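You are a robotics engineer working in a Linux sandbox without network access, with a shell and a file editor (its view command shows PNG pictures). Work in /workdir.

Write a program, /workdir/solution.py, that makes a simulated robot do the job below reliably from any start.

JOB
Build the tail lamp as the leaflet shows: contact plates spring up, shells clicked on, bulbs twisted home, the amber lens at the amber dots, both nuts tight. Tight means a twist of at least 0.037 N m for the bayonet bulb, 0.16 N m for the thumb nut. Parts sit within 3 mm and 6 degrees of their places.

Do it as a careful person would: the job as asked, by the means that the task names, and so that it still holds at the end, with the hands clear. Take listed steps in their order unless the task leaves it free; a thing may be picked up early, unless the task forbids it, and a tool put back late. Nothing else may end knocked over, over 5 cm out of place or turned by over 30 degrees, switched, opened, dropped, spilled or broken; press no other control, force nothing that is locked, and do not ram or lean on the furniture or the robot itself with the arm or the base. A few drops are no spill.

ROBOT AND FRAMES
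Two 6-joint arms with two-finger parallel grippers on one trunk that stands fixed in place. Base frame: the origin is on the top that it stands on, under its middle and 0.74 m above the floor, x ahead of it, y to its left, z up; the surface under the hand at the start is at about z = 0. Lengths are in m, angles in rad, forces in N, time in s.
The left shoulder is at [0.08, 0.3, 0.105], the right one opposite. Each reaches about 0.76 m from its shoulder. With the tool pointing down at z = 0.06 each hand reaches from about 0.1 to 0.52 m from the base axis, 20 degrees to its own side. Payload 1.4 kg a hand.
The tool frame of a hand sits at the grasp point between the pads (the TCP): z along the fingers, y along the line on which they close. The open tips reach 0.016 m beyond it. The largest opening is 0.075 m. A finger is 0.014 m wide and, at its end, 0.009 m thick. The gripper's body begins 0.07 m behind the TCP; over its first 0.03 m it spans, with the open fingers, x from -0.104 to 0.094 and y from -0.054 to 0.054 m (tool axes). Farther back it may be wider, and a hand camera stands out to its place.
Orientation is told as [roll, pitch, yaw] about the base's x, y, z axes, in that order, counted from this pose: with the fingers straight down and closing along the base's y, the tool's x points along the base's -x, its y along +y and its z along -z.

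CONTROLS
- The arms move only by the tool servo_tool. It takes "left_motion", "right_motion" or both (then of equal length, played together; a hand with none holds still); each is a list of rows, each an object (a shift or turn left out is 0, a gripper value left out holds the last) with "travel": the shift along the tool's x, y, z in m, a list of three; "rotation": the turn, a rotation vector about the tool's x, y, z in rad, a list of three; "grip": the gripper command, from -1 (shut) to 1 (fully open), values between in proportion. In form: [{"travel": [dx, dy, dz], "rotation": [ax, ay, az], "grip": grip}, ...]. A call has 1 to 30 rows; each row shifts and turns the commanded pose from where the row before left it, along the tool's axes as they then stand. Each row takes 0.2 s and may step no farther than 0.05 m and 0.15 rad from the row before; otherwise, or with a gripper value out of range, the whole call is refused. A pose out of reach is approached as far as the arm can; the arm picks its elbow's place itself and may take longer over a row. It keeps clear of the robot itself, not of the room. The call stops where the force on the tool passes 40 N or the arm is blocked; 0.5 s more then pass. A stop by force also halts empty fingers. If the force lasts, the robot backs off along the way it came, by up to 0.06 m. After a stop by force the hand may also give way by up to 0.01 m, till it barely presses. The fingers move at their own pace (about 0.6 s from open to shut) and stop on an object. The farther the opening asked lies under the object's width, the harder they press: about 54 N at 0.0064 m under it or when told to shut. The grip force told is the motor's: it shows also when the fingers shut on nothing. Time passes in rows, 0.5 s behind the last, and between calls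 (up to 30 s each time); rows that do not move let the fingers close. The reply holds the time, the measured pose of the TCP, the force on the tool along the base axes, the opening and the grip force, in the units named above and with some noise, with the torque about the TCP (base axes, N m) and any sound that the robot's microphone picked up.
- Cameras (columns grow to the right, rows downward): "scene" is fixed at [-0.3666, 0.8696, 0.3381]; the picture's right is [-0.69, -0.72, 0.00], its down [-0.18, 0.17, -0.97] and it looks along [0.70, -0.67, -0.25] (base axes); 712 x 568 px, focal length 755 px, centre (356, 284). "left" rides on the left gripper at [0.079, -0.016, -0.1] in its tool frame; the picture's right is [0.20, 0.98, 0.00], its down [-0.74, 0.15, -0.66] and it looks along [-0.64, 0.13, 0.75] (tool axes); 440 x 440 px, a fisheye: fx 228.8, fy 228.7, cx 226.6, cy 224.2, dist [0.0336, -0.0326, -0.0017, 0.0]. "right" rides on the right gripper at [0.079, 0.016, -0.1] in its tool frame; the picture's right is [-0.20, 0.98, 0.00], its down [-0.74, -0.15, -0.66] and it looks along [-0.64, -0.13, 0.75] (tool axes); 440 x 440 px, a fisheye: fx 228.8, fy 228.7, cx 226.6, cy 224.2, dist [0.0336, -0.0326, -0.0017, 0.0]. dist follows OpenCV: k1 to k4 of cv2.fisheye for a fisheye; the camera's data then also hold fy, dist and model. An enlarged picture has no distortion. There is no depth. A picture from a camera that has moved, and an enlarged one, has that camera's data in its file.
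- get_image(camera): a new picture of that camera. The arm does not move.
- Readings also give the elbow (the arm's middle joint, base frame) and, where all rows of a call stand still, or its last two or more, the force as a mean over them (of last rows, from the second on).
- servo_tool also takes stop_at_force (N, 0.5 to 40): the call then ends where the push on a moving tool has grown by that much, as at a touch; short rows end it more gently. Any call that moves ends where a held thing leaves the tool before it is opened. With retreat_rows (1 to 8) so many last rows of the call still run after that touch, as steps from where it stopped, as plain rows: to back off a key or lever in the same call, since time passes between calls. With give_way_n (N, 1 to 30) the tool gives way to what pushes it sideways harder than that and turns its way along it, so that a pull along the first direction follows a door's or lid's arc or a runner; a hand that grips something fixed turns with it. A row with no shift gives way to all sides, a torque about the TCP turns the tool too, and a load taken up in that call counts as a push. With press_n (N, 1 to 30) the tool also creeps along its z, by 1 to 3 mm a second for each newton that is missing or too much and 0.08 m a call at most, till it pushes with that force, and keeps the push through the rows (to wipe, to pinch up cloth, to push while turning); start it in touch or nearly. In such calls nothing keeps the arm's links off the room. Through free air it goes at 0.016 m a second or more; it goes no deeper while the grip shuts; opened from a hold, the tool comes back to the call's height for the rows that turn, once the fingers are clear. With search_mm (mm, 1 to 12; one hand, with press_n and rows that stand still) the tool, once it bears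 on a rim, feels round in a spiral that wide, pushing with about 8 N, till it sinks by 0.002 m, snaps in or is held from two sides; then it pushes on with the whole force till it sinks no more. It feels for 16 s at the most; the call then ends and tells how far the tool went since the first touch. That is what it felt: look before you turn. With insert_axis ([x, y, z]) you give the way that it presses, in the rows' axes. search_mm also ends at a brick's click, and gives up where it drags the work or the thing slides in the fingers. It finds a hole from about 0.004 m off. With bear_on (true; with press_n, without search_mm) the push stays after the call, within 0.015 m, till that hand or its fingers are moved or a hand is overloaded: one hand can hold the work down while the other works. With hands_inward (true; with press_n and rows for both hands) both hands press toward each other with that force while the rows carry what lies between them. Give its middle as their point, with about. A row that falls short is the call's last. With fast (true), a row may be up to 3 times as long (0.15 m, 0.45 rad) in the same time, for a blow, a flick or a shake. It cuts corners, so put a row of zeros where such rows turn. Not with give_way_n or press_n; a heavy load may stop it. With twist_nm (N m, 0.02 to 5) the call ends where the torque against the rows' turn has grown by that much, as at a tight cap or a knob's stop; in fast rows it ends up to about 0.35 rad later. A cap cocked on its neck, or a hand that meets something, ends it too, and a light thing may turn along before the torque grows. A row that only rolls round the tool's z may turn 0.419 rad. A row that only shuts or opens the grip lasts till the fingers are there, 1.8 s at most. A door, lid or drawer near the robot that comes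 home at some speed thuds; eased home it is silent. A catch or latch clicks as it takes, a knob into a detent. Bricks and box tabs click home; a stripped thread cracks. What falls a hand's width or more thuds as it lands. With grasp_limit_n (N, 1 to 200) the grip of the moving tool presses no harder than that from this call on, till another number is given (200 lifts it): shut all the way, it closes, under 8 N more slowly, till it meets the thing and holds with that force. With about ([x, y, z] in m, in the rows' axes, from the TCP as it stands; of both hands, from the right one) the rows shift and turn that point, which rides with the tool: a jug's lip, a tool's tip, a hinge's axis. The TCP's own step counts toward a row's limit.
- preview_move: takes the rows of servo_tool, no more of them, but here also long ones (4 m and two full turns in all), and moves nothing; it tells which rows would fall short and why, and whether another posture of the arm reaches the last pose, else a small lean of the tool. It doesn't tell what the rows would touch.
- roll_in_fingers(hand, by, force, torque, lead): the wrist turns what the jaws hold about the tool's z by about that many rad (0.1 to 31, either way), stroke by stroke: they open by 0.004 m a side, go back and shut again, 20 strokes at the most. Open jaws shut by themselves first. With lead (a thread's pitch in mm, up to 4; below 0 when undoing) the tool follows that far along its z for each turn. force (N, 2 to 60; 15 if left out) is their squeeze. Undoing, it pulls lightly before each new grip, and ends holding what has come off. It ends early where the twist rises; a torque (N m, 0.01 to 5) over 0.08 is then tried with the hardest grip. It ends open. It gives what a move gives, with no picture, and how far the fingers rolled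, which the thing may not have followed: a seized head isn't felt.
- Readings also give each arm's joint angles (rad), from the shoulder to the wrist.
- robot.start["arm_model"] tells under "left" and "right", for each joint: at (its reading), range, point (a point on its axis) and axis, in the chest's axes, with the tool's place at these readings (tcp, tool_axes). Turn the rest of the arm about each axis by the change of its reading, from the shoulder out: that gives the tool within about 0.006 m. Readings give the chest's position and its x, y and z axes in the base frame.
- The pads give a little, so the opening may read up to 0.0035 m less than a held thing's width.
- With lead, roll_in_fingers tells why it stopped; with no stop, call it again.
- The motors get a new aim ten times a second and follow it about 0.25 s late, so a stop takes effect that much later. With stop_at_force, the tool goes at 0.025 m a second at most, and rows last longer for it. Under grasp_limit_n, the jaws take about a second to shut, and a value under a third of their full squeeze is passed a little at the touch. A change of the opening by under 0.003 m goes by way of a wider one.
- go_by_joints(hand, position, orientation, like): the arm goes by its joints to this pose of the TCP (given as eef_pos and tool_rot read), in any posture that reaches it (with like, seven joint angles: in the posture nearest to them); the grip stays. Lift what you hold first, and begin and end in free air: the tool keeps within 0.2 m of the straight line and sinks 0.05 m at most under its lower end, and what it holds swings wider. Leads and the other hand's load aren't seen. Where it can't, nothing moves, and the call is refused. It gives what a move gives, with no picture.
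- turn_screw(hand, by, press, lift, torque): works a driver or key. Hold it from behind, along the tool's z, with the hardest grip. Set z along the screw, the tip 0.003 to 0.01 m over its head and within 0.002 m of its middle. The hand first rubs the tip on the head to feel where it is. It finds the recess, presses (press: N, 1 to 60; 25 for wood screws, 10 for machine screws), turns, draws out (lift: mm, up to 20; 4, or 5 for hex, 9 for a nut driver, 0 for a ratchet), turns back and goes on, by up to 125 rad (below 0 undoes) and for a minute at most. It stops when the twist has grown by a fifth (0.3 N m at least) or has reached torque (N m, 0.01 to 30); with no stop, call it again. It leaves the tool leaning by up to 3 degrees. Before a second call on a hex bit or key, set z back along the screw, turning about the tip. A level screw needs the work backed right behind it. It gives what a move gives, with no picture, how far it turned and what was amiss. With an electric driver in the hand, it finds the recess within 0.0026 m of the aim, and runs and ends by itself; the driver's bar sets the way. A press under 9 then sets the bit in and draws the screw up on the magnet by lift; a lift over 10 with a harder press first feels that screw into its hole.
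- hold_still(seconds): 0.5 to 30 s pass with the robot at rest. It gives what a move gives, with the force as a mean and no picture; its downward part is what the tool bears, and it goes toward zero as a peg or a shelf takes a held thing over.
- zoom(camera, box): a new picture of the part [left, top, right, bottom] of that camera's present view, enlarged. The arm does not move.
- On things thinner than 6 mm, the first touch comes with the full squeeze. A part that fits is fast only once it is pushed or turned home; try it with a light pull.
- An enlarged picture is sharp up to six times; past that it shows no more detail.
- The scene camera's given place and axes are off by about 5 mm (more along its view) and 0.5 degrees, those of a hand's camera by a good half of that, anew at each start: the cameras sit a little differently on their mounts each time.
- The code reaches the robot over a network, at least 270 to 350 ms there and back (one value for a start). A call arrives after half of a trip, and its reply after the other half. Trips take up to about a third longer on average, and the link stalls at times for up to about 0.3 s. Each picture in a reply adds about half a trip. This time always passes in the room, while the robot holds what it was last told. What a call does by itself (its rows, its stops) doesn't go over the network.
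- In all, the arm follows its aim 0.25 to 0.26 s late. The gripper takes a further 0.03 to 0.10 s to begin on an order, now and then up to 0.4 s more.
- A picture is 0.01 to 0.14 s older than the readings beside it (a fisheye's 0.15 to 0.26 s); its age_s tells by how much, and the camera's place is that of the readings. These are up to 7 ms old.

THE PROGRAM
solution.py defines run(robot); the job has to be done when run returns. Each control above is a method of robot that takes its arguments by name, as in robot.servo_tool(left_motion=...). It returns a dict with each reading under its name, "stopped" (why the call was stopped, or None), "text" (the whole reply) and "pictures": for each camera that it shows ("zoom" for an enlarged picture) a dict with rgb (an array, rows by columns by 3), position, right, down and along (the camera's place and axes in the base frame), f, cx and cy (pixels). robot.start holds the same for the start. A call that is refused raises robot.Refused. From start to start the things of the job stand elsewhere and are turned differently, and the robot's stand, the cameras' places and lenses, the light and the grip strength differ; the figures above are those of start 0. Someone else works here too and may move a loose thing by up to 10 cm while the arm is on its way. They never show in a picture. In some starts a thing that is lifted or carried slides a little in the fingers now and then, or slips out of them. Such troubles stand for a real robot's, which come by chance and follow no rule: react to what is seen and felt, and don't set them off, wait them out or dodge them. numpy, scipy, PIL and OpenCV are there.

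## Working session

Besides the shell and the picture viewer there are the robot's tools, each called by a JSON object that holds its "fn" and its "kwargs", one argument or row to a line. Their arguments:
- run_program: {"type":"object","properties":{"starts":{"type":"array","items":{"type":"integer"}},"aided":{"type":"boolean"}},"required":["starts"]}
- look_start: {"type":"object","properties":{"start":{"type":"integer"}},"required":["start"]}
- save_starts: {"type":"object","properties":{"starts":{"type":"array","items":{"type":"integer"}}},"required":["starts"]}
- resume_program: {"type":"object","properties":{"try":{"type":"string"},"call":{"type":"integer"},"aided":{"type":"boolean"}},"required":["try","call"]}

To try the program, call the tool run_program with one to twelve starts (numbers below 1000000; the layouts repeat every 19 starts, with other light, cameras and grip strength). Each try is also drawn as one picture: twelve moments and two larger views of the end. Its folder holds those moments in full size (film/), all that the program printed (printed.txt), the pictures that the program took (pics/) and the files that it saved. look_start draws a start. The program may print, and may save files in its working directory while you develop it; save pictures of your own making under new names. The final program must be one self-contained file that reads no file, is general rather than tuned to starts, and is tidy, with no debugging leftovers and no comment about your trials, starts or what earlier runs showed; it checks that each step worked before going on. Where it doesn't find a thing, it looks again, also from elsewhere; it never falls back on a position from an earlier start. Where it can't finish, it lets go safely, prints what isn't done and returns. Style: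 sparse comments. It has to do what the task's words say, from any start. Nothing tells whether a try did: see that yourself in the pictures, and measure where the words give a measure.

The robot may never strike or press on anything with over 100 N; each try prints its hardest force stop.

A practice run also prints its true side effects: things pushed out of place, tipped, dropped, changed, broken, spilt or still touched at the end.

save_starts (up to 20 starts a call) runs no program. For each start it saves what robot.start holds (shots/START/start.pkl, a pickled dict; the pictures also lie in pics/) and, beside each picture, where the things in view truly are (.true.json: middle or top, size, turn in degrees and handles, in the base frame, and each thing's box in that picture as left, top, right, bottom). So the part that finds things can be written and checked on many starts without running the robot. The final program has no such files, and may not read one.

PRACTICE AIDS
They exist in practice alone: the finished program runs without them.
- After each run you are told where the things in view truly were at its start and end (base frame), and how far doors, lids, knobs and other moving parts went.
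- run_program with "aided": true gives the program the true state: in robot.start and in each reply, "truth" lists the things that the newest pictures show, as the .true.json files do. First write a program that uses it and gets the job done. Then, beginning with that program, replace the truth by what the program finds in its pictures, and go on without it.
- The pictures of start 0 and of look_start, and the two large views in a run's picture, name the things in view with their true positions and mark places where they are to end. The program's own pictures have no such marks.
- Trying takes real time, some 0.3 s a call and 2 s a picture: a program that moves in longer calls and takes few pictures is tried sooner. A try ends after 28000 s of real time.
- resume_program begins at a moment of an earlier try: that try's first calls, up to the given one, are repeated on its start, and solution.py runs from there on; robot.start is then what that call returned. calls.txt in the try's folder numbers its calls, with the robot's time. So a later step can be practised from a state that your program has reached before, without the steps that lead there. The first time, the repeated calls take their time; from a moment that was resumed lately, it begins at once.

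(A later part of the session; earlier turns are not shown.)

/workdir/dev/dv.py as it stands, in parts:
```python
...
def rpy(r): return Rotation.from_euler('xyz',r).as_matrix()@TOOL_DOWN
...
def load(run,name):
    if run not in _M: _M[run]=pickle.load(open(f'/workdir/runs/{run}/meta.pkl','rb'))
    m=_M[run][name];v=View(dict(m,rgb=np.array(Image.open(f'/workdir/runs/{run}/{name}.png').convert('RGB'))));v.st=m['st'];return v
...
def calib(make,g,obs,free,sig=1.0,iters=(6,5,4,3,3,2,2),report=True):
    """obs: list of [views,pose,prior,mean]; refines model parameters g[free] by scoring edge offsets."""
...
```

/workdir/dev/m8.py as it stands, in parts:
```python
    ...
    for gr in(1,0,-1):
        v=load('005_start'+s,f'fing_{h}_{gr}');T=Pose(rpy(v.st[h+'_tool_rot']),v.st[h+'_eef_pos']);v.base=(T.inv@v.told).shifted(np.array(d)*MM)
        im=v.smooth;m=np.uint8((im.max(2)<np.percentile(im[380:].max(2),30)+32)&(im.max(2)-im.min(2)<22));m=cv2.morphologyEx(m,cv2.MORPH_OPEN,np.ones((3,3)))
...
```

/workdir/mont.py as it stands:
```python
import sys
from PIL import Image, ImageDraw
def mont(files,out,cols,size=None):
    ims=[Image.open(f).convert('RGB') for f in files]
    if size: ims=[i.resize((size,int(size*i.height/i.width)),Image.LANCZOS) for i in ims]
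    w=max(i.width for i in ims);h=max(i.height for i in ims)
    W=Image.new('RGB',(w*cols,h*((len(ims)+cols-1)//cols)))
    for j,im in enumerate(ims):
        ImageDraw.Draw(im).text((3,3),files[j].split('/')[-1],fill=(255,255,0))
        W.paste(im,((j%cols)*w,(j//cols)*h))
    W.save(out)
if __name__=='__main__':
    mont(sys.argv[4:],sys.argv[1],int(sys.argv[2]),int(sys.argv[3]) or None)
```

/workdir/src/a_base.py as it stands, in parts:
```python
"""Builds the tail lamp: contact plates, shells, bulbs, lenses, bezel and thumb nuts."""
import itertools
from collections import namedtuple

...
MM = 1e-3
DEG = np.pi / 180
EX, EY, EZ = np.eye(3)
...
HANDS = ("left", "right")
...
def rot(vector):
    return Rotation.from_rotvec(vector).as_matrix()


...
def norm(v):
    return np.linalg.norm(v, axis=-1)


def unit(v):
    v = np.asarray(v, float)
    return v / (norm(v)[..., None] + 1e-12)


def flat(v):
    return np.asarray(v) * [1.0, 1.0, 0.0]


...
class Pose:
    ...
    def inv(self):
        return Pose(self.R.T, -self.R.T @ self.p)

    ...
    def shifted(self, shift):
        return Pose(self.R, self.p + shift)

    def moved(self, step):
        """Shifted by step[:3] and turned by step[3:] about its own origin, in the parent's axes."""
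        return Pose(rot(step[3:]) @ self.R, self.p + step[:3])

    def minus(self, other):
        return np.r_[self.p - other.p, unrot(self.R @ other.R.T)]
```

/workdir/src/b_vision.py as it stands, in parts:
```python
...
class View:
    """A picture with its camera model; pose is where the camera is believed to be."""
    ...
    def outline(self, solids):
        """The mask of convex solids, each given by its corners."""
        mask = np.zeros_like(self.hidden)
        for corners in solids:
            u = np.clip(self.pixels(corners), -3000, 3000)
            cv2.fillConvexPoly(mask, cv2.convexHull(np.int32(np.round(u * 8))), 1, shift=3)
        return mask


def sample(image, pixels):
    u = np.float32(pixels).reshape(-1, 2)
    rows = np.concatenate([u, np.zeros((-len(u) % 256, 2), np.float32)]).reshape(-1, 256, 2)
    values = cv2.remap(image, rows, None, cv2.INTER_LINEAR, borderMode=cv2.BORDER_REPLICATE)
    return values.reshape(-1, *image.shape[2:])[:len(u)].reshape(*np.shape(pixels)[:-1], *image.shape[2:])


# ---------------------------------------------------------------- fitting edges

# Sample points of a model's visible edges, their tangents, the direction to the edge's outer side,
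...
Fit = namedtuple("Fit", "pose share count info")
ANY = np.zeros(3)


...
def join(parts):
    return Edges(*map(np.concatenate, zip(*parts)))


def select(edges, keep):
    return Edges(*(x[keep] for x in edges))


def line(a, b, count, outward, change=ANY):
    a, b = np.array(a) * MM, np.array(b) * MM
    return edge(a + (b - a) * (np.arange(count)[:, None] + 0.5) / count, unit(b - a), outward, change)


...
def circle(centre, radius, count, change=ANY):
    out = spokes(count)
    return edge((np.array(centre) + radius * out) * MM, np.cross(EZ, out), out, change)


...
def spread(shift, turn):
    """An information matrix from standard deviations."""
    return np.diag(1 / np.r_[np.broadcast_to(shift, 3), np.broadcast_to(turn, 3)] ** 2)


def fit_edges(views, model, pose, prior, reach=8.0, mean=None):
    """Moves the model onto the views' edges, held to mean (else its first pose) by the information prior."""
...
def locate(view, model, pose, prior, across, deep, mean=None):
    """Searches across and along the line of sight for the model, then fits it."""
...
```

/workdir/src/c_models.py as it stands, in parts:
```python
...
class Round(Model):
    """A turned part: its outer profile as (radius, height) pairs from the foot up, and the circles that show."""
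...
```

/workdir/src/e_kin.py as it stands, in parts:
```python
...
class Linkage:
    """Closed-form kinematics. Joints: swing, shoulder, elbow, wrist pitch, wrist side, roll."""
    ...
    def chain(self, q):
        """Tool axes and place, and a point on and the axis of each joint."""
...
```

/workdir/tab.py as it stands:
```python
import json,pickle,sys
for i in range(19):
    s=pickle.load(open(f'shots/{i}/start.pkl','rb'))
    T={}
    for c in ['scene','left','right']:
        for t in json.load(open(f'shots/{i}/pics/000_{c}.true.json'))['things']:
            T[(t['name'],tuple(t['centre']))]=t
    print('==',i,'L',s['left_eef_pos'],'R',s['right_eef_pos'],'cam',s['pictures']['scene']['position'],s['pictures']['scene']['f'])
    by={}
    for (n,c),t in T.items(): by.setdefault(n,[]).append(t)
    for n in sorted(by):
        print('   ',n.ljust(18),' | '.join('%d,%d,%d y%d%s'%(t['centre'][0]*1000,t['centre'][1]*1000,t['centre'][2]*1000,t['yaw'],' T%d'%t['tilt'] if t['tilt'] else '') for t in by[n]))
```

View /tmp/a.png

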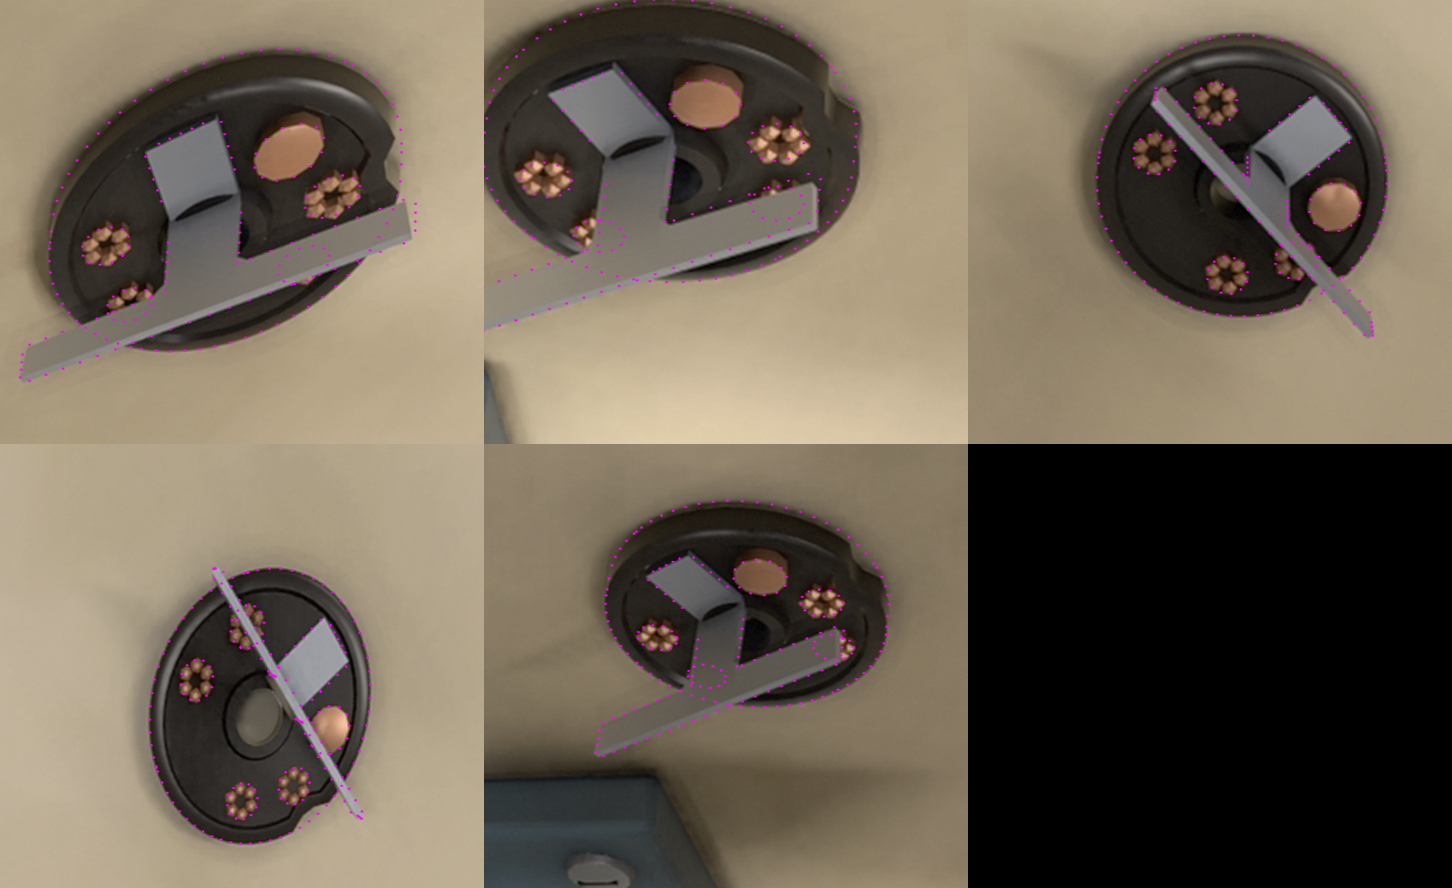

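```bash
cd /workdir
ls runs/002_start4 runs/003_start8 | tr '\n' ' '; python3 mont.py /tmp/a.png 4 400 runs/004_start8/bezel_a{,_full}.png runs/006_start8/R1_{bez,full,nut}.png runs/004_start8/stud_a.png runs/006_start8/R2_nut.png runs/006_start8/R3_bulb.png
```

```text
runs/002_start4: base.png calls.txt film film.png leaf.png leaf1.png leaf2.png leaf3.png leaf4.png pics plate.png printed.txt shell.png solution.py  runs/003_start8: calls.txt film film.png pics printed.txt solution.py 
```

View /tmp/a.png

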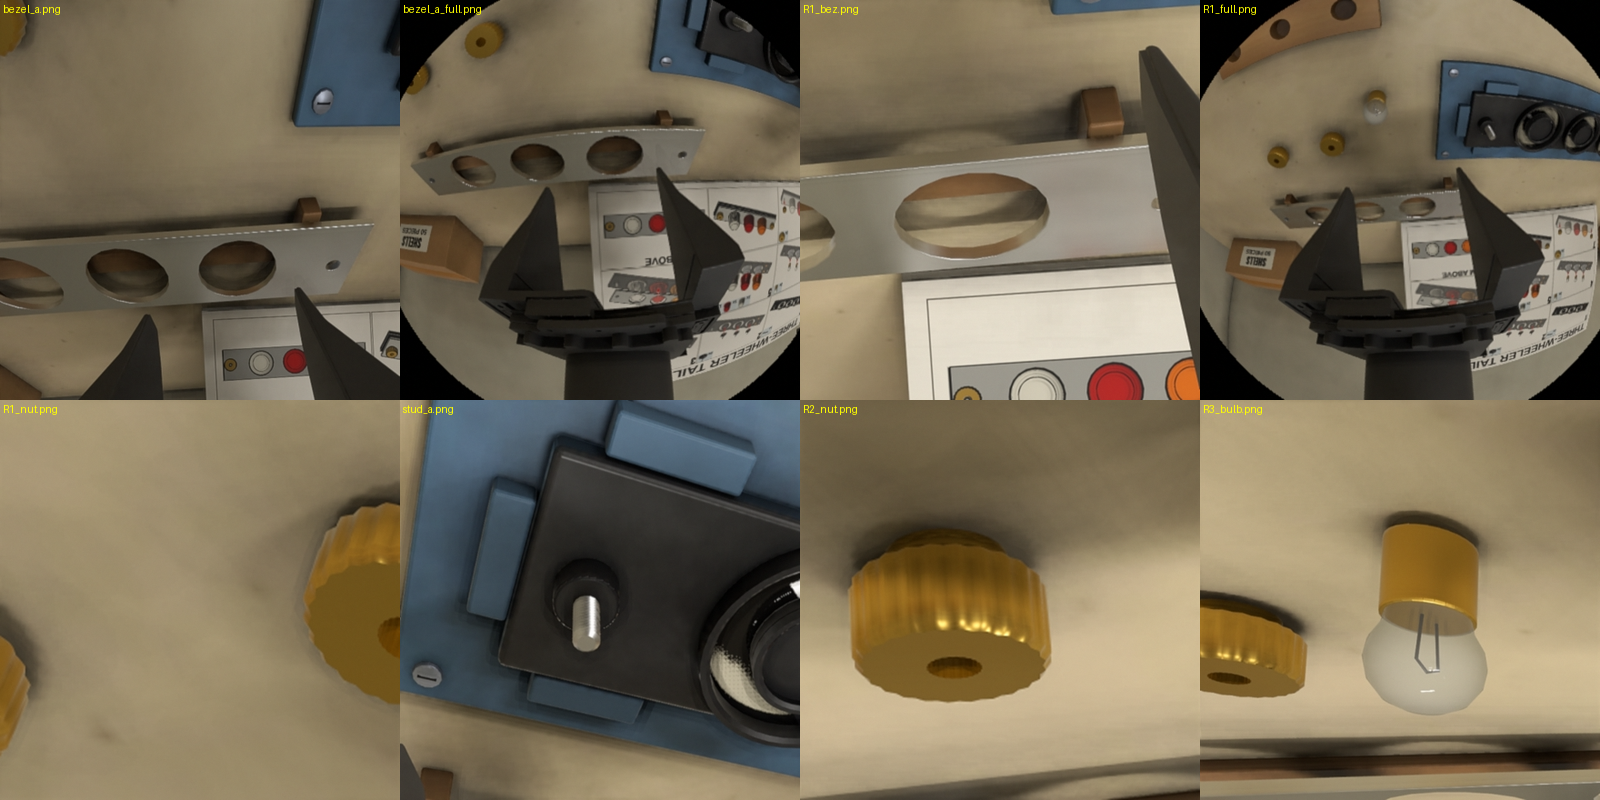

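```bash
cd /workdir && ls runs/004_start8/pics | head -8; head -12 runs/004_start8/calls.txt | cut -c1-200; cat runs/004_start8/pics/$(ls runs/004_start8/pics | grep json | sed -n 5p) | head -c 900; echo; du -sh runs/004_start8 runs/004_start8/pics; df -h . | tail -1; python3 tab.py | head -45 | cut -c1-260
```

```text
000_left.json
000_left.png
000_right.json
000_right.png
000_scene.json
000_scene.png
004_left.json
004_left.png
1 1.0 s servo_tool
2 2.8 s servo_tool
3 4.1 s servo_tool
4 4.5 s get_image
5 5.2 s zoom
6 6.9 s servo_tool
7 8.1 s servo_tool
8 9.4 s servo_tool
9 9.8 s get_image
10 10.6 s zoom
11 12.2 s servo_tool
12 14.0 s servo_tool
{"position": [0.1918, 0.3469, 0.1491], "right": [-0.6117, 0.791, -0.0025], "down": [0.5924, 0.4602, 0.6612], "along": [0.5241, 0.403, -0.7502], "f": 1104.3, "cx": 214.8, "cy": 479.7, "age_s": 0.25}
17M	runs/004_start8
/dev/vda        252G  1.6G   80G   2% /
== 0 L [0.3995, 0.2969, 0.1219] R [0.3992, -0.2967, 0.1303] cam [-0.3666  0.8696  0.3381] 754.8
    amber lens         454,332,31 y-6
    bayonet bulb       167,-104,19 y-55 | 128,-180,19 y-162 | 302,-200,19 y-12
    bezel              477,-223,17 y-88
    bezel rest         477,-223,7 y-88
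    bulb contact plate 184,472,7 y-44 | 248,349,5 y-129 T146 | 294,288,7 y-5
    red lens           483,508,31 y-117
    socket shell       278,412,17 y23 | 343,442,17 y-81 | 476,184,17 y81
    thumb nut          365,-101,8 y166 | 394,-252,8 y85
    white lens         429,416,31 y76
== 1 L [0.2058, 0.619, 0.1163] R [0.3991, -0.2972, 0.1309] cam [-0.1084 -0.4438  0.8025] 687.1
    amber lens         476,310,31 y43
    bayonet bulb       218,-52,19 y-73 | 189,-172,19 y-13 | 354,-265,19 y51
    bezel              476,-98,17 y-93
    bezel rest         476,-98,7 y-93
    bulb contact plate 246,535,7 y53 | 212,342,25 y-166 | 240,274,11 y29 T23
    red lens           463,518,31 y96
    socket shell       324,563,17 y69 | 282,409,17 y44 | 347,363,17 y100
    thumb nut          259,15,8 y-108 | 337,-100,8 y79
    white lens         416,430,31 y93
== 2 L [0.3996, 0.297, 0.1098] R [0.1572, -0.5367, 0.1306] cam [-0.0173  0.3964  0.99  ] 657.3
    amber lens         440,-90,31 y47
    bayonet bulb       186,-418,19 y14 | 143,-504,19 y-91 | 315,-584,19 y60
    bezel              479,-640,17 y-96
    bulb block         260,-575,9 y-90
    bulb contact plate 161,40,7 y96 | 157,-33,25 y-130 | 250,-104,7 y55
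    red lens           444,180,31 y-174
    socket shell       292,-35,17 y1 | 372,0,17 y-95 | 240,-197,17 y46
    thumb nut          239,-425,8 y-136 | 386,-603,8 y-16
    white lens         586,8,31 y-113
== 3 L [0.3998, 0.2968, 0.1314] R [0.3995, -0.2971, 0.1306] cam [-0.2513 -0.3101  0.8564] 658.3
    amber lens         357,307,31 y-72
    bayonet bulb       171,-16,19 y-160 | 294,-79,19 y-100 | 256,-239,19 y-145
    bezel              390,-119,17 y-90
    bulb contact plate 200,523,7 y-173 | 217,458,7 y63 | 198,335,7 y51
    red lens           370,517,31 y145
    socket shell       256,533,17 y166 | 281,452,17 y13 | 307,393,17 y91
    taped shell carton 555,-370,43 y-95
    thumb nut          250,-77,8 y-94 | 278,-124,8 y49
    white lens         416,413,31 y-25
== 4 L [0.087, 0.6419, 0.1297] R [0.3988, -0.2969, 0.1309] cam [-0.3281 -0.3745  0.7341] 674.9
    amber lens         389,494,31 y57
    bayonet bulb       117,124,19 y-7 | 210,-25,24 y90 | 124,29,19 y172
    bezel              434,-70,17 y-92
    bulb contact plate 194,548,21 y135 T22 | 123,532,7 y-55 | 214,399,7 y65Exception ignored on flushing sys.stdout:
BrokenPipeError: [Errno 32] Broken pipe
```

```bash
cd /workdir && cat >> src/c_models.py <<'E'
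class Plate(Model):
    """The contact plate: a black disc with copper rivets and an upright T-shaped spring in the plane x = -3."""
    radius, height, middle = 13 * MM, 14 * MM, EZ * 3 * MM
    disc = Round([(12.7, 0), (13, 0.5), (13, 2.7), (12.2, 3.5)], [(2.5, 3.5)], change=DARKER)
    rivets = np.array([[8.4 * np.cos(a), 8.4 * np.sin(a), 0] for a in np.radians([130, 85, 41, -65, -115])])
    spring = np.array([(-3, y, z) for y, z in ((-2.7, 3.5), (2.7, 3.5), (-14, 11), (14, 11), (-14, 14), (14, 14))]) * MM

    def hides(self, points, eye):
        """Whether the disc or the spring lies between the points and the eye."""
        a, ray = points / MM, (eye - points) / MM + 1e-9
        at_spring = a + ray * (-3 - a[:, :1]) / ray[:, :1]
        at_disc = a + ray * (1.75 - a[:, 2:]) / ray[:, 2:]
        y, z = np.abs(at_spring[:, 1]), at_spring[:, 2]
        by_spring = ((a[:, 0] + 3) * ray[:, 0] < -np.abs(ray[:, 0]) * 0.6) & (z < 14.4) & (y < np.where(z > 10.6, 14.4, 3.1))
        by_disc = ((a[:, 2] - 1.75) * ray[:, 2] < 0) & (norm(at_disc[:, :2]) < 13) & (np.abs(a[:, 2] - 1.75) > 1.9)
        return by_spring & (z > 3.5) | by_disc

    def edges(self, eye):
        rim = self.disc.edges(eye)
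        parts = [select(rim, (norm(rim.points[:, :2]) > 10 * MM) & (rim.points[:, 1] < 12.3 * MM))]
        near = np.sign(eye[0] / MM + 3) * 0.35
        high = np.sign(eye[2] / MM - 12) * near
        parts.append(line((-3 - high, -14.1, 14), (-3 - high, 14.1, 14), 20, EZ))
        for k in (-1, 1):
            parts += [line((-3 + high, k * 3, 11), (-3 + high, k * 14.1, 11), 8, -EZ),
                      line((-3, k * 14.1, 11), (-3, k * 14.1, 14), 4, k * EY),
                      line((-3, k * 2.7, 5), (-3, k * 2.7, 11), 6, k * EY)]
        if eye[2] > 0:
            parts += [circle(c + EZ * z, r, 12, COPPER) for c, z, r in zip(self.rivets, (4.1, 3.6, 3.6, 3.6, 3.6), (2.3, 1.9, 1.9, 1.9, 1.9))]
            parts += [line((-10.5, k * 2.7, 3.5), (-5, k * 2.7, 3.5), 5, k * EY, -DARKER) for k in (-1, 1)]
            parts.append(line((-10.5, -2, 3.5), (-10.5, 2, 3.5), 5, -EX, -DARKER))
        else:
            parts += [circle(c, 1.9, 12, COPPER) for c in self.rivets]
        edges = join(parts)
        return select(edges, ~self.hides(edges.points, eye))

    def solids(self):
        return [np.vstack(self.disc.solids()), self.spring]


def block(low, high):
    """The corners of a box and the middles of its edges and faces."""
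    return np.array(list(itertools.product(*np.linspace(low, high, 3).T))) * MM


def rectangle(eye, half, top, bottom, counts, change=ANY):
    """The outline of a slab seen from above: the foot of its near sides and the top of its far ones."""
    sides = []
    for axis, sign in itertools.product((0, 1), (-1, 1)):
        out, along = np.eye(3)[axis] * sign, np.eye(3)[1 - axis] * half[1 - axis]
        middle = out * half[axis] + EZ * (bottom if eye @ out > half[axis] * MM else top)
        sides.append(line(middle - along * 0.95, middle + along * 0.95, counts[axis], out, change))
    return join(sides)


SOCKETS = (66, 0, -66)
STUDS = (125, -125)


class Lamp(Model):
    """The lamp's back in its blue jig; y runs along it toward the amber dots."""
    radius, middle = 120 * MM, EZ * 10 * MM

    def __init__(self, close=False):
        self.close = close

    def edges(self, eye):
        jig = rectangle(eye, (51.9, 164.8), 7.2, 0.45, (60, 20), BLUER)
        back = rectangle(eye, (29, 139.6), 15.4, 8, (90, 20), unit(DARKER - 0.8 * BLUER))
        x, y, z = np.abs(back.points.T) / MM
        free = np.where(x < 28.5, (z > 10) | (x > 21), np.where(z > 10, (y > 90) & (y < 98) | (abs(y - 33) < 8), y < 92))
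        parts = [jig, select(back, free)] + [circle((x, 107.8, 16), 5.54, 16, COPPER) for x in (-18, 18)]
        parts += [circle((x, y, 9.1), 3.64, 10) for x in (-43.1, 43.1) for y in (-156, 156)]
        return join(parts)

    def solids(self):
        return [block((-52, y, 0), (52, y + 55, 23)) for y in range(-165, 165, 55)]


class Bezel(Model):
    radius, height, middle = 100 * MM, 5 * MM, EZ * 2.5 * MM

    def edges(self, eye):
        parts = [rectangle(eye, (29, 138), 5, 0, (70, 16))]
        parts += [circle((0, y, 5), 23.6, 36) for y in SOCKETS] + [circle((0, y, 5), 3.7, 10) for y in STUDS]
        return join(parts)

    def solids(self):
        return [block((-29, y, 0), (29, y + 46, 5)) for y in range(-138, 138, 46)]


class Fingers(Model):
    """The gripper in its tool frame, at an opening."""
    radius, middle = 40 * MM, np.zeros(3)

    def __init__(self, opening):
        self.half = opening / MM / 2 + min(1.04, opening / MM)

    def edges(self, eye):
        parts = []
        for k in (-1, 1):
            def at(x, y, z):
                return x, k * (y + self.half), z
            parts += [line(at(6.16, 1.43, 14), at(6.73, 6.53, -15.2), 14, k * EY, DARKER),
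                      line(at(6.73, 6.53, -15.2), at(6.96, 11.9, -28.3), 14, k * EY, DARKER),
                      line(at(3.9, 0.8, 16), at(3.9, 1.8, 16), 6, EZ, DARKER),
                      line(at(-4.9, -0.85, 15), at(-38.8, -0.06, -30), 22, -k * EY, DARKER)]
        return join(parts)

    def solids(self):
        levels = [(16.5, -6, 3), (-15, -28, 7.5), (-30, -40, 14), (-50, -64, 27), (-62, -92, 42)]
        parts = [block((-95, y, -100), (9, y + 40, -62)) for y in range(-80, 80, 40)]
        for k in (-1, 1):
            cuts = [np.array([(7.5, -1, z), (back, -1, z), (back, 2, z), (7.5, thick, z), (-3, thick, z)]) for z, back, thick in levels]
            parts += [(np.vstack(pair) + EY * self.half) * [MM, k * MM, MM] for pair in zip(cuts, cuts[1:])]
        return parts


SHELL = Round([(18.5, 0), (19, 0.5), (19, 19.75), (17.2, 22.1), (10.5, 22.11), (10.5, 33.7)],
              [(19, 0.5), (19, 19.75), (17.2, 22.1), (10.5, 33.7), (8.05, 32.7)], bore=(9, 20))
LENS = Round([(26, 0), (26, 6.9), (23.07, 6.91), (22.58, 34), (21.27, 40), (19.95, 45), (17.2, 50), (14.5, 54),
              (10.2, 57.5), (5.7, 60), (0, 61.2)], [(26, 0), (26, 6.9)])
BULB = Round([(6.3, 0), (7.5, 0.8), (7.5, 17.8), (7.2, 18.3)]
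             + [(9.57 * np.cos(t), 27 + 9.57 * np.sin(t)) for t in np.radians([-20, 0, 20, 40, 60, 80, 90])],
             [(7.5, 0.8), (7.5, 17.8)])
NUT = Round([(7.7, 0), (7.7, 3.79), (10.8, 3.8), (11.8, 4.8), (11.8, 15.1)],
            [(11.8, 4.8), (11.8, 15.1), (3.43, 15.1)], bore=(3.43, 0))
PLATE, BEZEL, LAMP = Plate(), Bezel(), Lamp()


E
python3 - <<'E'
import re
p='/workdir/src/b_vision.py';s=open(p).read()
s=s.replace("ANY = np.zeros(3)\n","ANY, DARKER, BLUER, COPPER = np.zeros(3), unit([-1, -1, -1]), unit([-1, 0, 1]), unit([1, 0.55, 0.1])\n")
s=s.replace('''        return mask


def sample''','''        return mask

    def behind(self, solids, margin=1.5 * MM):
        """This view without the parts of it that the solids cover."""
        view = copy.copy(self)
        if solids:
            grow = 2 * int(margin * self.f[0] / 0.15 + 1) + 1
            view.hidden = self.hidden | cv2.dilate(self.outline(solids), np.ones((grow, grow)))
        return view


def sample''')
open(p,'w').write(s)
p='/workdir/src/a_base.py';s=open(p).read()
s=s.replace("import itertools\n","import copy\nimport itertools\n")
open(p,'w').write(s)
E
cat > src/f_belief.py <<'E'
# ---------------------------------------------------------------- calibration

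class Calibration:
    """A Kalman filter over the lamp's place and each arm's errors, fed by what the hand cameras see."""
    ARM = dict(offset=[2.2 * DEG] * 6, gain=[0.004] * 6, sag=[0.5 * DEG] * 3, base=[1.5 * MM, 1.5 * MM, 0.7 * MM],
               mount=[3.5 * MM] * 3 + [0.3 * DEG] * 3, play=np.array([0.1, 0.1, 0.1, 0.2, 0.2, 0.25]) * DEG,
               drift=[0.15 * DEG] * 6, flex=[0.3 * MM] * 3 + [0.05 * DEG] * 3)

    def __init__(self, links, mounts):
        self.links, self.mounts = links, mounts
        sigma, self.slots = [0.05, 0.05, 0.3], {}
        for hand, (name, values) in itertools.product(HANDS, self.ARM.items()):
            self.slots[hand, name] = np.arange(len(values)) + len(sigma)
            sigma += list(values)
        self.sigma = np.array(sigma)
        self.x, self.P = np.zeros(len(sigma)), np.diag(self.sigma ** 2)

    def joint_errors(self, hand, q, x):
        part = {name: x[self.slots[hand, name]] for name in self.ARM}
        _, tip, points, _ = self.links[hand].chain(q)
        out = norm(flat(np.concatenate([points[..., 1:4, :], tip[..., None, :]], -2) - points[..., :1, :]))
        levers = (out[..., 3:] - out[..., :3]) / [0.3, 0.3, 0.15] - [1, 0.8, 0.3]
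        errors = part["offset"] + part["play"] + part["drift"] + part["gain"] * (q - [0, 0.3, 1.6, 1.1, 0, 0])
        errors[..., 1:4] += part["sag"] * levers
        return errors

    def tool(self, hand, q, x=None):
        """The true pose of a tool whose joints read q."""
        x = self.x if x is None else x
        pose = self.links[hand].pose(q + self.joint_errors(hand, q, x))
        return pose.shifted(x[self.slots[hand, "base"]]).moved(x[self.slots[hand, "flex"]])

    def joints(self, hand, R, p):
        """The joint readings that put a tool at true poses."""
        flex = self.x[self.slots[hand, "flex"]]
        true = self.links[hand].joints(rot(-flex[3:]) @ R, p - self.x[self.slots[hand, "base"]] - flex[:3])
        return true - self.joint_errors(hand, true - self.joint_errors(hand, true, self.x), self.x)

    def mount(self, hand, x=None):
        return self.mounts[hand].moved((self.x if x is None else x)[self.slots[hand, "mount"]])

    def camera(self, hand, q, x=None):
        return self.tool(hand, q, x) @ self.mount(hand, x)

    def lamp(self, x=None):
        x = self.x if x is None else x
        return Pose(rot(EZ * x[2]), flat(x[:3]))

    def forget(self, hand, travel):
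        """Lets the errors that depend on posture and load fade as the joints travel."""
        for name, keep in (("play", np.exp(-travel / (2 * DEG))), ("drift", np.exp(-travel.max() / (40 * DEG))),
                           ("flex", np.exp(-travel.max() / (5 * DEG)))):
            i = self.slots[hand, name]
            keep = np.minimum(np.broadcast_to(keep, len(i)), 0.97)
            self.x[i] *= keep
            self.P[i] *= keep[:, None]
            self.P[:, i] *= keep
            self.P[i, i] += (1 - keep ** 2) * self.sigma[i] ** 2

    def slopes(self, hand, q, thing):
        """How a thing's pose, a function of the state, would seem to move in the hand's camera."""
        camera, pose = self.camera(hand, q), thing(self.x)
        H = np.zeros((6, len(self.x)))
        for i in np.concatenate([range(3)] + [self.slots[hand, name] for name in self.ARM]):
            x = self.x + 1e-6 * (np.arange(len(self.x)) == i)
            H[:, i] = (camera @ self.camera(hand, q, x).inv @ thing(x)).minus(pose) * 1e6
        return H

    def doubt(self, H):
        return H @ self.P @ H.T + np.linalg.inv(spread(0.15 * MM, 0.05 * DEG))

    def absorb(self, H, change, info):
        """Takes in a fit that moved by change from its prior doubt(H) on the information info."""
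        prior = np.linalg.inv(self.doubt(H))
        gain = self.P @ H.T @ prior
        self.x += gain @ change
        self.P -= gain @ (self.doubt(H) - np.linalg.inv(prior + info)) @ gain.T


E
cat > dev/m13.py <<'E'
from dv import *
import time
# offline check of the filter on the stored jig views
for run,hands,st,O in (('005_start8',HANDS,8,None),('005_start13',('right',),13,None)):
    s=pickle.load(open(f'../shots/{st}/start.pkl','rb'));links={h:Linkage(s['arm_model'][h],np.array(s['chest position'])) for h in HANDS}
    mounts={h:Pose(rpy(s[h+'_tool_rot']),s[h+'_eef_pos']).inv@View(s['pictures'][h]).told for h in HANDS}
    C=Calibration(links,mounts);res=pickle.load(open('fits.pkl','rb'));O=[r[4] for k,r in res.items() if k[0]==run][0];C.x[:2]=O[:2]+.005
    for h in hands:
        q0=None;E=[]
        names=[f'fing_{h}_1_full',f'fing_{h}_0_full']+[k[1] for k in res if k[0]==run and h in k[1]]
        for n in names:
            v=load(run,n);T=v.told@mounts[h].inv;q=links[h].joints(T.R,T.p)
            if q0 is not None: C.forget(h,np.abs(q-q0))
            q0=q;v.pose=C.camera(h,q);F=Fingers(v.st[h+'_grip_width']);t=time.time()
            if 'fing' in n: model,thing=F,lambda x:C.tool(h,q,x)
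            else: model,thing=LAMP,C.lamp;v=v.behind([C.tool(h,q)(c) for c in F.solids()])
            H=C.slopes(h,q,thing);D=C.doubt(H);P=thing(C.x);sd=np.sqrt(np.diag(D));pr=np.linalg.inv(D)
            f=locate(v,model,P,pr,min(.04,3*sd[:3].max()),0) if sd[:3].max()>.003 else fit_edges([v],model,P,pr,6)
            d=f.pose.minus(P);C.absorb(H,d,f.info)
            if len(E)<6: print(n,'%.2f'%f.share,f.count,d/[MM,MM,MM,DEG,DEG,DEG],sd/[MM,MM,MM,DEG,DEG,DEG],'%.2f'%(time.time()-t))
            E.append(np.r_[d/[MM,MM,MM,DEG,DEG,DEG],d/sd,f.share])
        E=np.array(E)[5:];print('rms',np.sqrt((E**2).mean(0)),'min share',E[:,-1].min())
        for k in C.ARM: print('   ',k,C.x[C.slots[h,k]]/(MM if k in('mount','base','flex') else DEG),end='')
        print(C.x[:3]*1000,O*1000)
E
cd dev && python3 m13.py
```

```text
fing_left_1_full 0.96 107 [-3.04 -3.18 -2.37 -0.04  0.09 -0.07] [3.54 3.57 3.53 0.3  0.3  0.3 ] 0.18
fing_left_0_full 0.97 109 [ 0.06  0.1  -0.16 -0.02  0.04 -0.06] [0.36 0.3  0.67 0.24 0.27 0.26] 0.15
jig_left_0 0.90 207 [-9.   -3.01 -2.23  1.93  1.33 -2.54] [54.2  53.23 21.21  2.96  3.38 17.46] 0.19
jig_left_1 0.85 277 [ 5.24  1.68 -0.02 -0.65 -0.68  0.12] [7.08 2.69 3.17 0.58 1.56 0.58] 0.10
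jig_left_2 0.89 247 [-0.14  1.3  -1.63  0.29  0.12  0.  ] [2.4  2.04 2.06 0.38 0.5  0.4 ] 0.08
jig_left_3 0.94 231 [ 1.07 -4.88  4.26 -0.71 -0.48 -0.43] [3.01 3.07 2.3  0.48 0.5  0.5 ] 0.09
rms [1.97 2.11 2.73 0.43 0.4  0.42 0.95 0.99 1.42 1.16 1.03 1.12 0.9 ] min share 0.8377358490566038
    offset [-0.5  -0.57  1.31 -2.08 -0.09 -2.08]    gain [ 0.07 -0.    0.16 -0.07 -0.12 -0.26]    sag [0.49 0.08 0.05]    base [0.   0.01 0.02]    mount [-2.91  2.88 -2.56 -0.26 -0.34 -0.97]    play [-0.    0.07  0.08  0.07  0.04 -0.19]    drift [ 0.    0.09  0.1   0.04  0.03 -0.05]    flex [-0.06  0.01 -0.08  0.13 -0.03  0.14][363.35  -4.88 -17.95] [360.   0.   0.]
fing_right_1_full 0.99 111 [ 1.9  -2.5  -4.25 -0.06  0.12  0.06] [3.54 3.57 3.53 0.3  0.3  0.3 ] 0.12
fing_right_0_full 0.92 103 [-0.05 -0.07  0.05 -0.04  0.    0.02] [0.37 0.28 0.69 0.24 0.27 0.27] 0.09
jig_right_0 0.94 203 [-4.79  5.02  2.07  0.65 -0.33  2.07] [25.27 19.53 19.36  2.38  3.78  3.7 ] 0.11
jig_right_1 0.79 225 [ 0.19  3.33  3.71  0.3  -0.47  0.56] [3.1  3.95 2.78 0.75 0.95 0.64] 0.09
jig_right_2 0.87 244 [0.2  4.02 0.95 0.49 0.71 0.16] [2.31 2.03 2.39 0.38 0.65 0.29] 0.08
jig_right_3 0.93 327 [-1.5  -1.2  -1.49 -0.2   0.46 -0.21] [2.5  2.1  2.38 0.44 0.61 0.43] 0.10
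rms [1.49 1.7  1.46 0.32 0.2  0.25 0.73 0.87 0.79 0.91 0.46 0.7  0.9 ] min share 0.8348623853211009
    offset [-0.33 -0.79  1.66 -1.38 -1.5   1.15]    gain [ 0.01  0.02  0.09 -0.01 -0.07 -0.08]    sag [0.39 0.17 0.24]    base [-0.02  0.2  -0.18]    mount [ 2.16  2.45 -4.5  -2.08 -0.88  0.85]    play [-0.03  0.01  0.02  0.05 -0.07 -0.03]    drift [-0.11  0.07  0.08  0.03 -0.07 -0.02]    flex [ 0.01 -0.05 -0.02 -0.01 -0.03  0.02][365.65  -3.03 -10.5 ] [360.   0.   0.]
fing_right_1_full 0.99 111 [ 3.58  1.42 -5.13 -0.09  0.06  0.12] [3.54 3.57 3.53 0.3  0.3  0.3 ] 0.18
fing_right_0_full 0.99 111 [ 0.02 -0.03 -0.18 -0.06  0.05  0.02] [0.37 0.29 0.69 0.24 0.27 0.27] 0.16
jig_right_0 0.91 191 [-6.09 -2.47  2.33 -0.24 -0.81 -1.85] [53.75 52.51 14.21  2.41  3.79 17.46] 0.19
jig_right_1 0.84 230 [ 9.62 -3.06  2.42 -0.21 -1.07 -0.69] [9.07 3.48 2.03 0.73 1.46 0.56] 0.18
jig_right_2 0.89 293 [-1.49  2.25 -1.49  0.3   0.49  0.34] [2.26 2.17 1.43 0.4  0.49 0.41] 0.15
jig_right_3 0.93 176 [ 3.91 -6.   -0.48 -0.57 -0.07 -0.61] [2.95 3.55 2.69 0.45 0.54 0.52] 0.16
rms [1.49 1.52 0.75 0.29 0.2  0.35 0.69 0.73 0.53 0.87 0.48 0.92 0.89] min share 0.7925925925925926
    offset [-0.3  -2.13  3.01  0.24  1.41 -2.23]    gain [ 0.02  0.27  0.16 -0.03 -0.24 -0.24]    sag [ 0.98 -0.32  0.52]    base [ 0.01  0.   -0.22]    mount [ 4.02 -1.66 -5.98 -4.31 -1.1   1.88]    play [ 0.04 -0.01  0.    0.08 -0.15 -0.41]    drift [ 0.11 -0.01 -0.01  0.02 -0.1  -0.13]    flex [-0.03  0.    0.04 -0.27 -0.07  0.25][ 348.42 -299.99   -1.12] [ 360. -300.    0.]
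```

```bash
cd /workdir/dev && cat > m14.py <<'E'
from dv import *
out=[]
for st in range(19):
    s=pickle.load(open(f'../shots/{st}/start.pkl','rb'))
    for h in HANDS:
        if h not in s['pictures']: continue
        v=View(s['pictures'][h]);T=Pose(rpy(s[h+'_tool_rot']),s[h+'_eef_pos']);M=T.inv@v.told;v.pose=Pose()@M
        F=Fingers(s[h+'_grip_width']);pr=spread(.004,.005);f=locate(v,F,Pose(),pr,.01,0)
        m=(f.pose.inv@M).minus(M)
        if f.share>.8: out.append(m/[MM,MM,MM,DEG,DEG,DEG])
out=np.array(out);print(len(out),out.mean(0),out.std(0));A=M.R;print('cam axes',(out[:,:3]@A).std(0))
import json
for st in (8,13):
  for t in json.load(open(f'../shots/{st}/pics/000_scene.true.json'))['things']:
    if 'lamp' in t['name'] or 'jig' in t['name']: print(t)
print(sorted({t['name'] for st in range(19) for c in ('scene','left','right') for t in json.load(open(f'../shots/{st}/pics/000_{c}.true.json'))['things']}))
E
python3 m14.py
```

```text
38 [-0.21 -0.24 -2.51 -0.01 -0.07  0.  ] [2.22 2.16 2.57 0.06 0.03 0.05]
cam axes [2.08 1.43 3.14]
{'name': 'tail lamp back', 'centre': [0.36, -0.3, 0.022], 'size': [0.28, 0.058, 0.029], 'yaw': -90.0, 'tilt': 0, 'foot_top_z': [0.008, 0.037], 'box': [313, 243, 458, 273]}
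['amber lens', 'bayonet bulb', 'bezel', 'bezel rest', 'bulb block', 'bulb contact plate', 'plate board', 'red lens', 'socket shell', 'tail lamp back', 'taped lens carton', 'taped shell carton', 'thumb nut', 'white lens']
```

```bash
cd /workdir/dev && cat > m15.py <<'E'
from dv import *
class F(Model):
    radius,middle=.04,np.zeros(3)
    def __init__(s,g,w): s.g=g;s.half=w/MM/2*(1+g['k']/100)+g['gap']*(w>.002)
    def edges(s,eye):
        g=s.g;parts=[]
        for k in(-1,1):
            at=lambda x,y,z:(x+g['dx'],k*(y+s.half),z+g['dz'])
            parts+=[line(at(6.16,g['t0'],14),at(6.73,g['t1'],-15.2),14,k*EY,DARKER),line(at(6.73,g['t1'],-15.2),at(6.96,g['t2'],-28.3),14,k*EY,DARKER),line(at(3.9,g['t0']-.8,16),at(3.9,g['t0'],16),6,EZ,DARKER)]
            if s.half>10: parts.append(line(at(-4.9,g['y0'],15),at(-38.8,g['y1'],-30),22,-k*EY,DARKER))
        return join(parts)
g=dict(k=0,gap=.5,dx=0,dz=1,t0=1.43,t1=6.53,t2=11.9,y0=-.85,y1=-.06)
obs=[]
for st in range(19):
    s=pickle.load(open(f'../shots/{st}/start.pkl','rb'))
    for h in HANDS:
        v=View(s['pictures'][h]);T=Pose(rpy(s[h+'_tool_rot']),s[h+'_eef_pos']);v.pose=T.inv@v.told;w=s[h+'_grip_width']
        pr=spread(.0023,.003);obs.append([[v],locate(v,F(g,w),Pose(),pr,.01,0).pose,pr,Pose(),w])
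g=calib(F,g,obs,['dx','dz','t0','t1','t2','y0','y1'],sig=3,iters=(3,3,2,2,2))
print(np.mean([o[1].p for o in obs],0)*1000)
for s,h in (('8','left'),('8','right'),('13','right')):
    for gr in(1,0,-1):
        v=load('005_start'+s,f'fing_{h}_{gr}');T=Pose(rpy(v.st[h+'_tool_rot']),v.st[h+'_eef_pos']);v.pose=T.inv@v.told;w=v.st[h+'_grip_width']
        f=locate(v,F(g,w),Pose(),spread(.003,.001),.01,0);print(s,h,w,f.share,f.pose.p*1000)
E
python3 m15.py
```

```text
{'k': 0.0, 'gap': 0.5, 'dx': 1.0, 'dz': 2.07, 't0': 1.54, 't1': 6.48, 't2': 11.73, 'y0': -0.41, 'y1': 0.07}
[0.01 0.24 0.02]
8 left 0.075 0.7419354838709677 [ 2.71 -3.03 -0.07]
8 left 0.0383 0.7169811320754716 [ 3.09 -2.99 -0.38]
8 left 0.0 0.8382352941176471 [ 1.93 -2.79  0.84]
8 right 0.075 0.7272727272727273 [-2.54 -2.04  2.15]
8 right 0.038 0.7142857142857143 [-1.67 -1.94  0.72]
8 right 0.0002 0.5294117647058824 [-1.52 -1.79 -0.1 ]
13 right 0.075 0.7029702970297029 [-4.24  1.85  3.51]
13 right 0.0381 0.6792452830188679 [-3.56  2.    2.53]
13 right 0.0 0.6911764705882353 [-1.67  2.38 -0.46]
```

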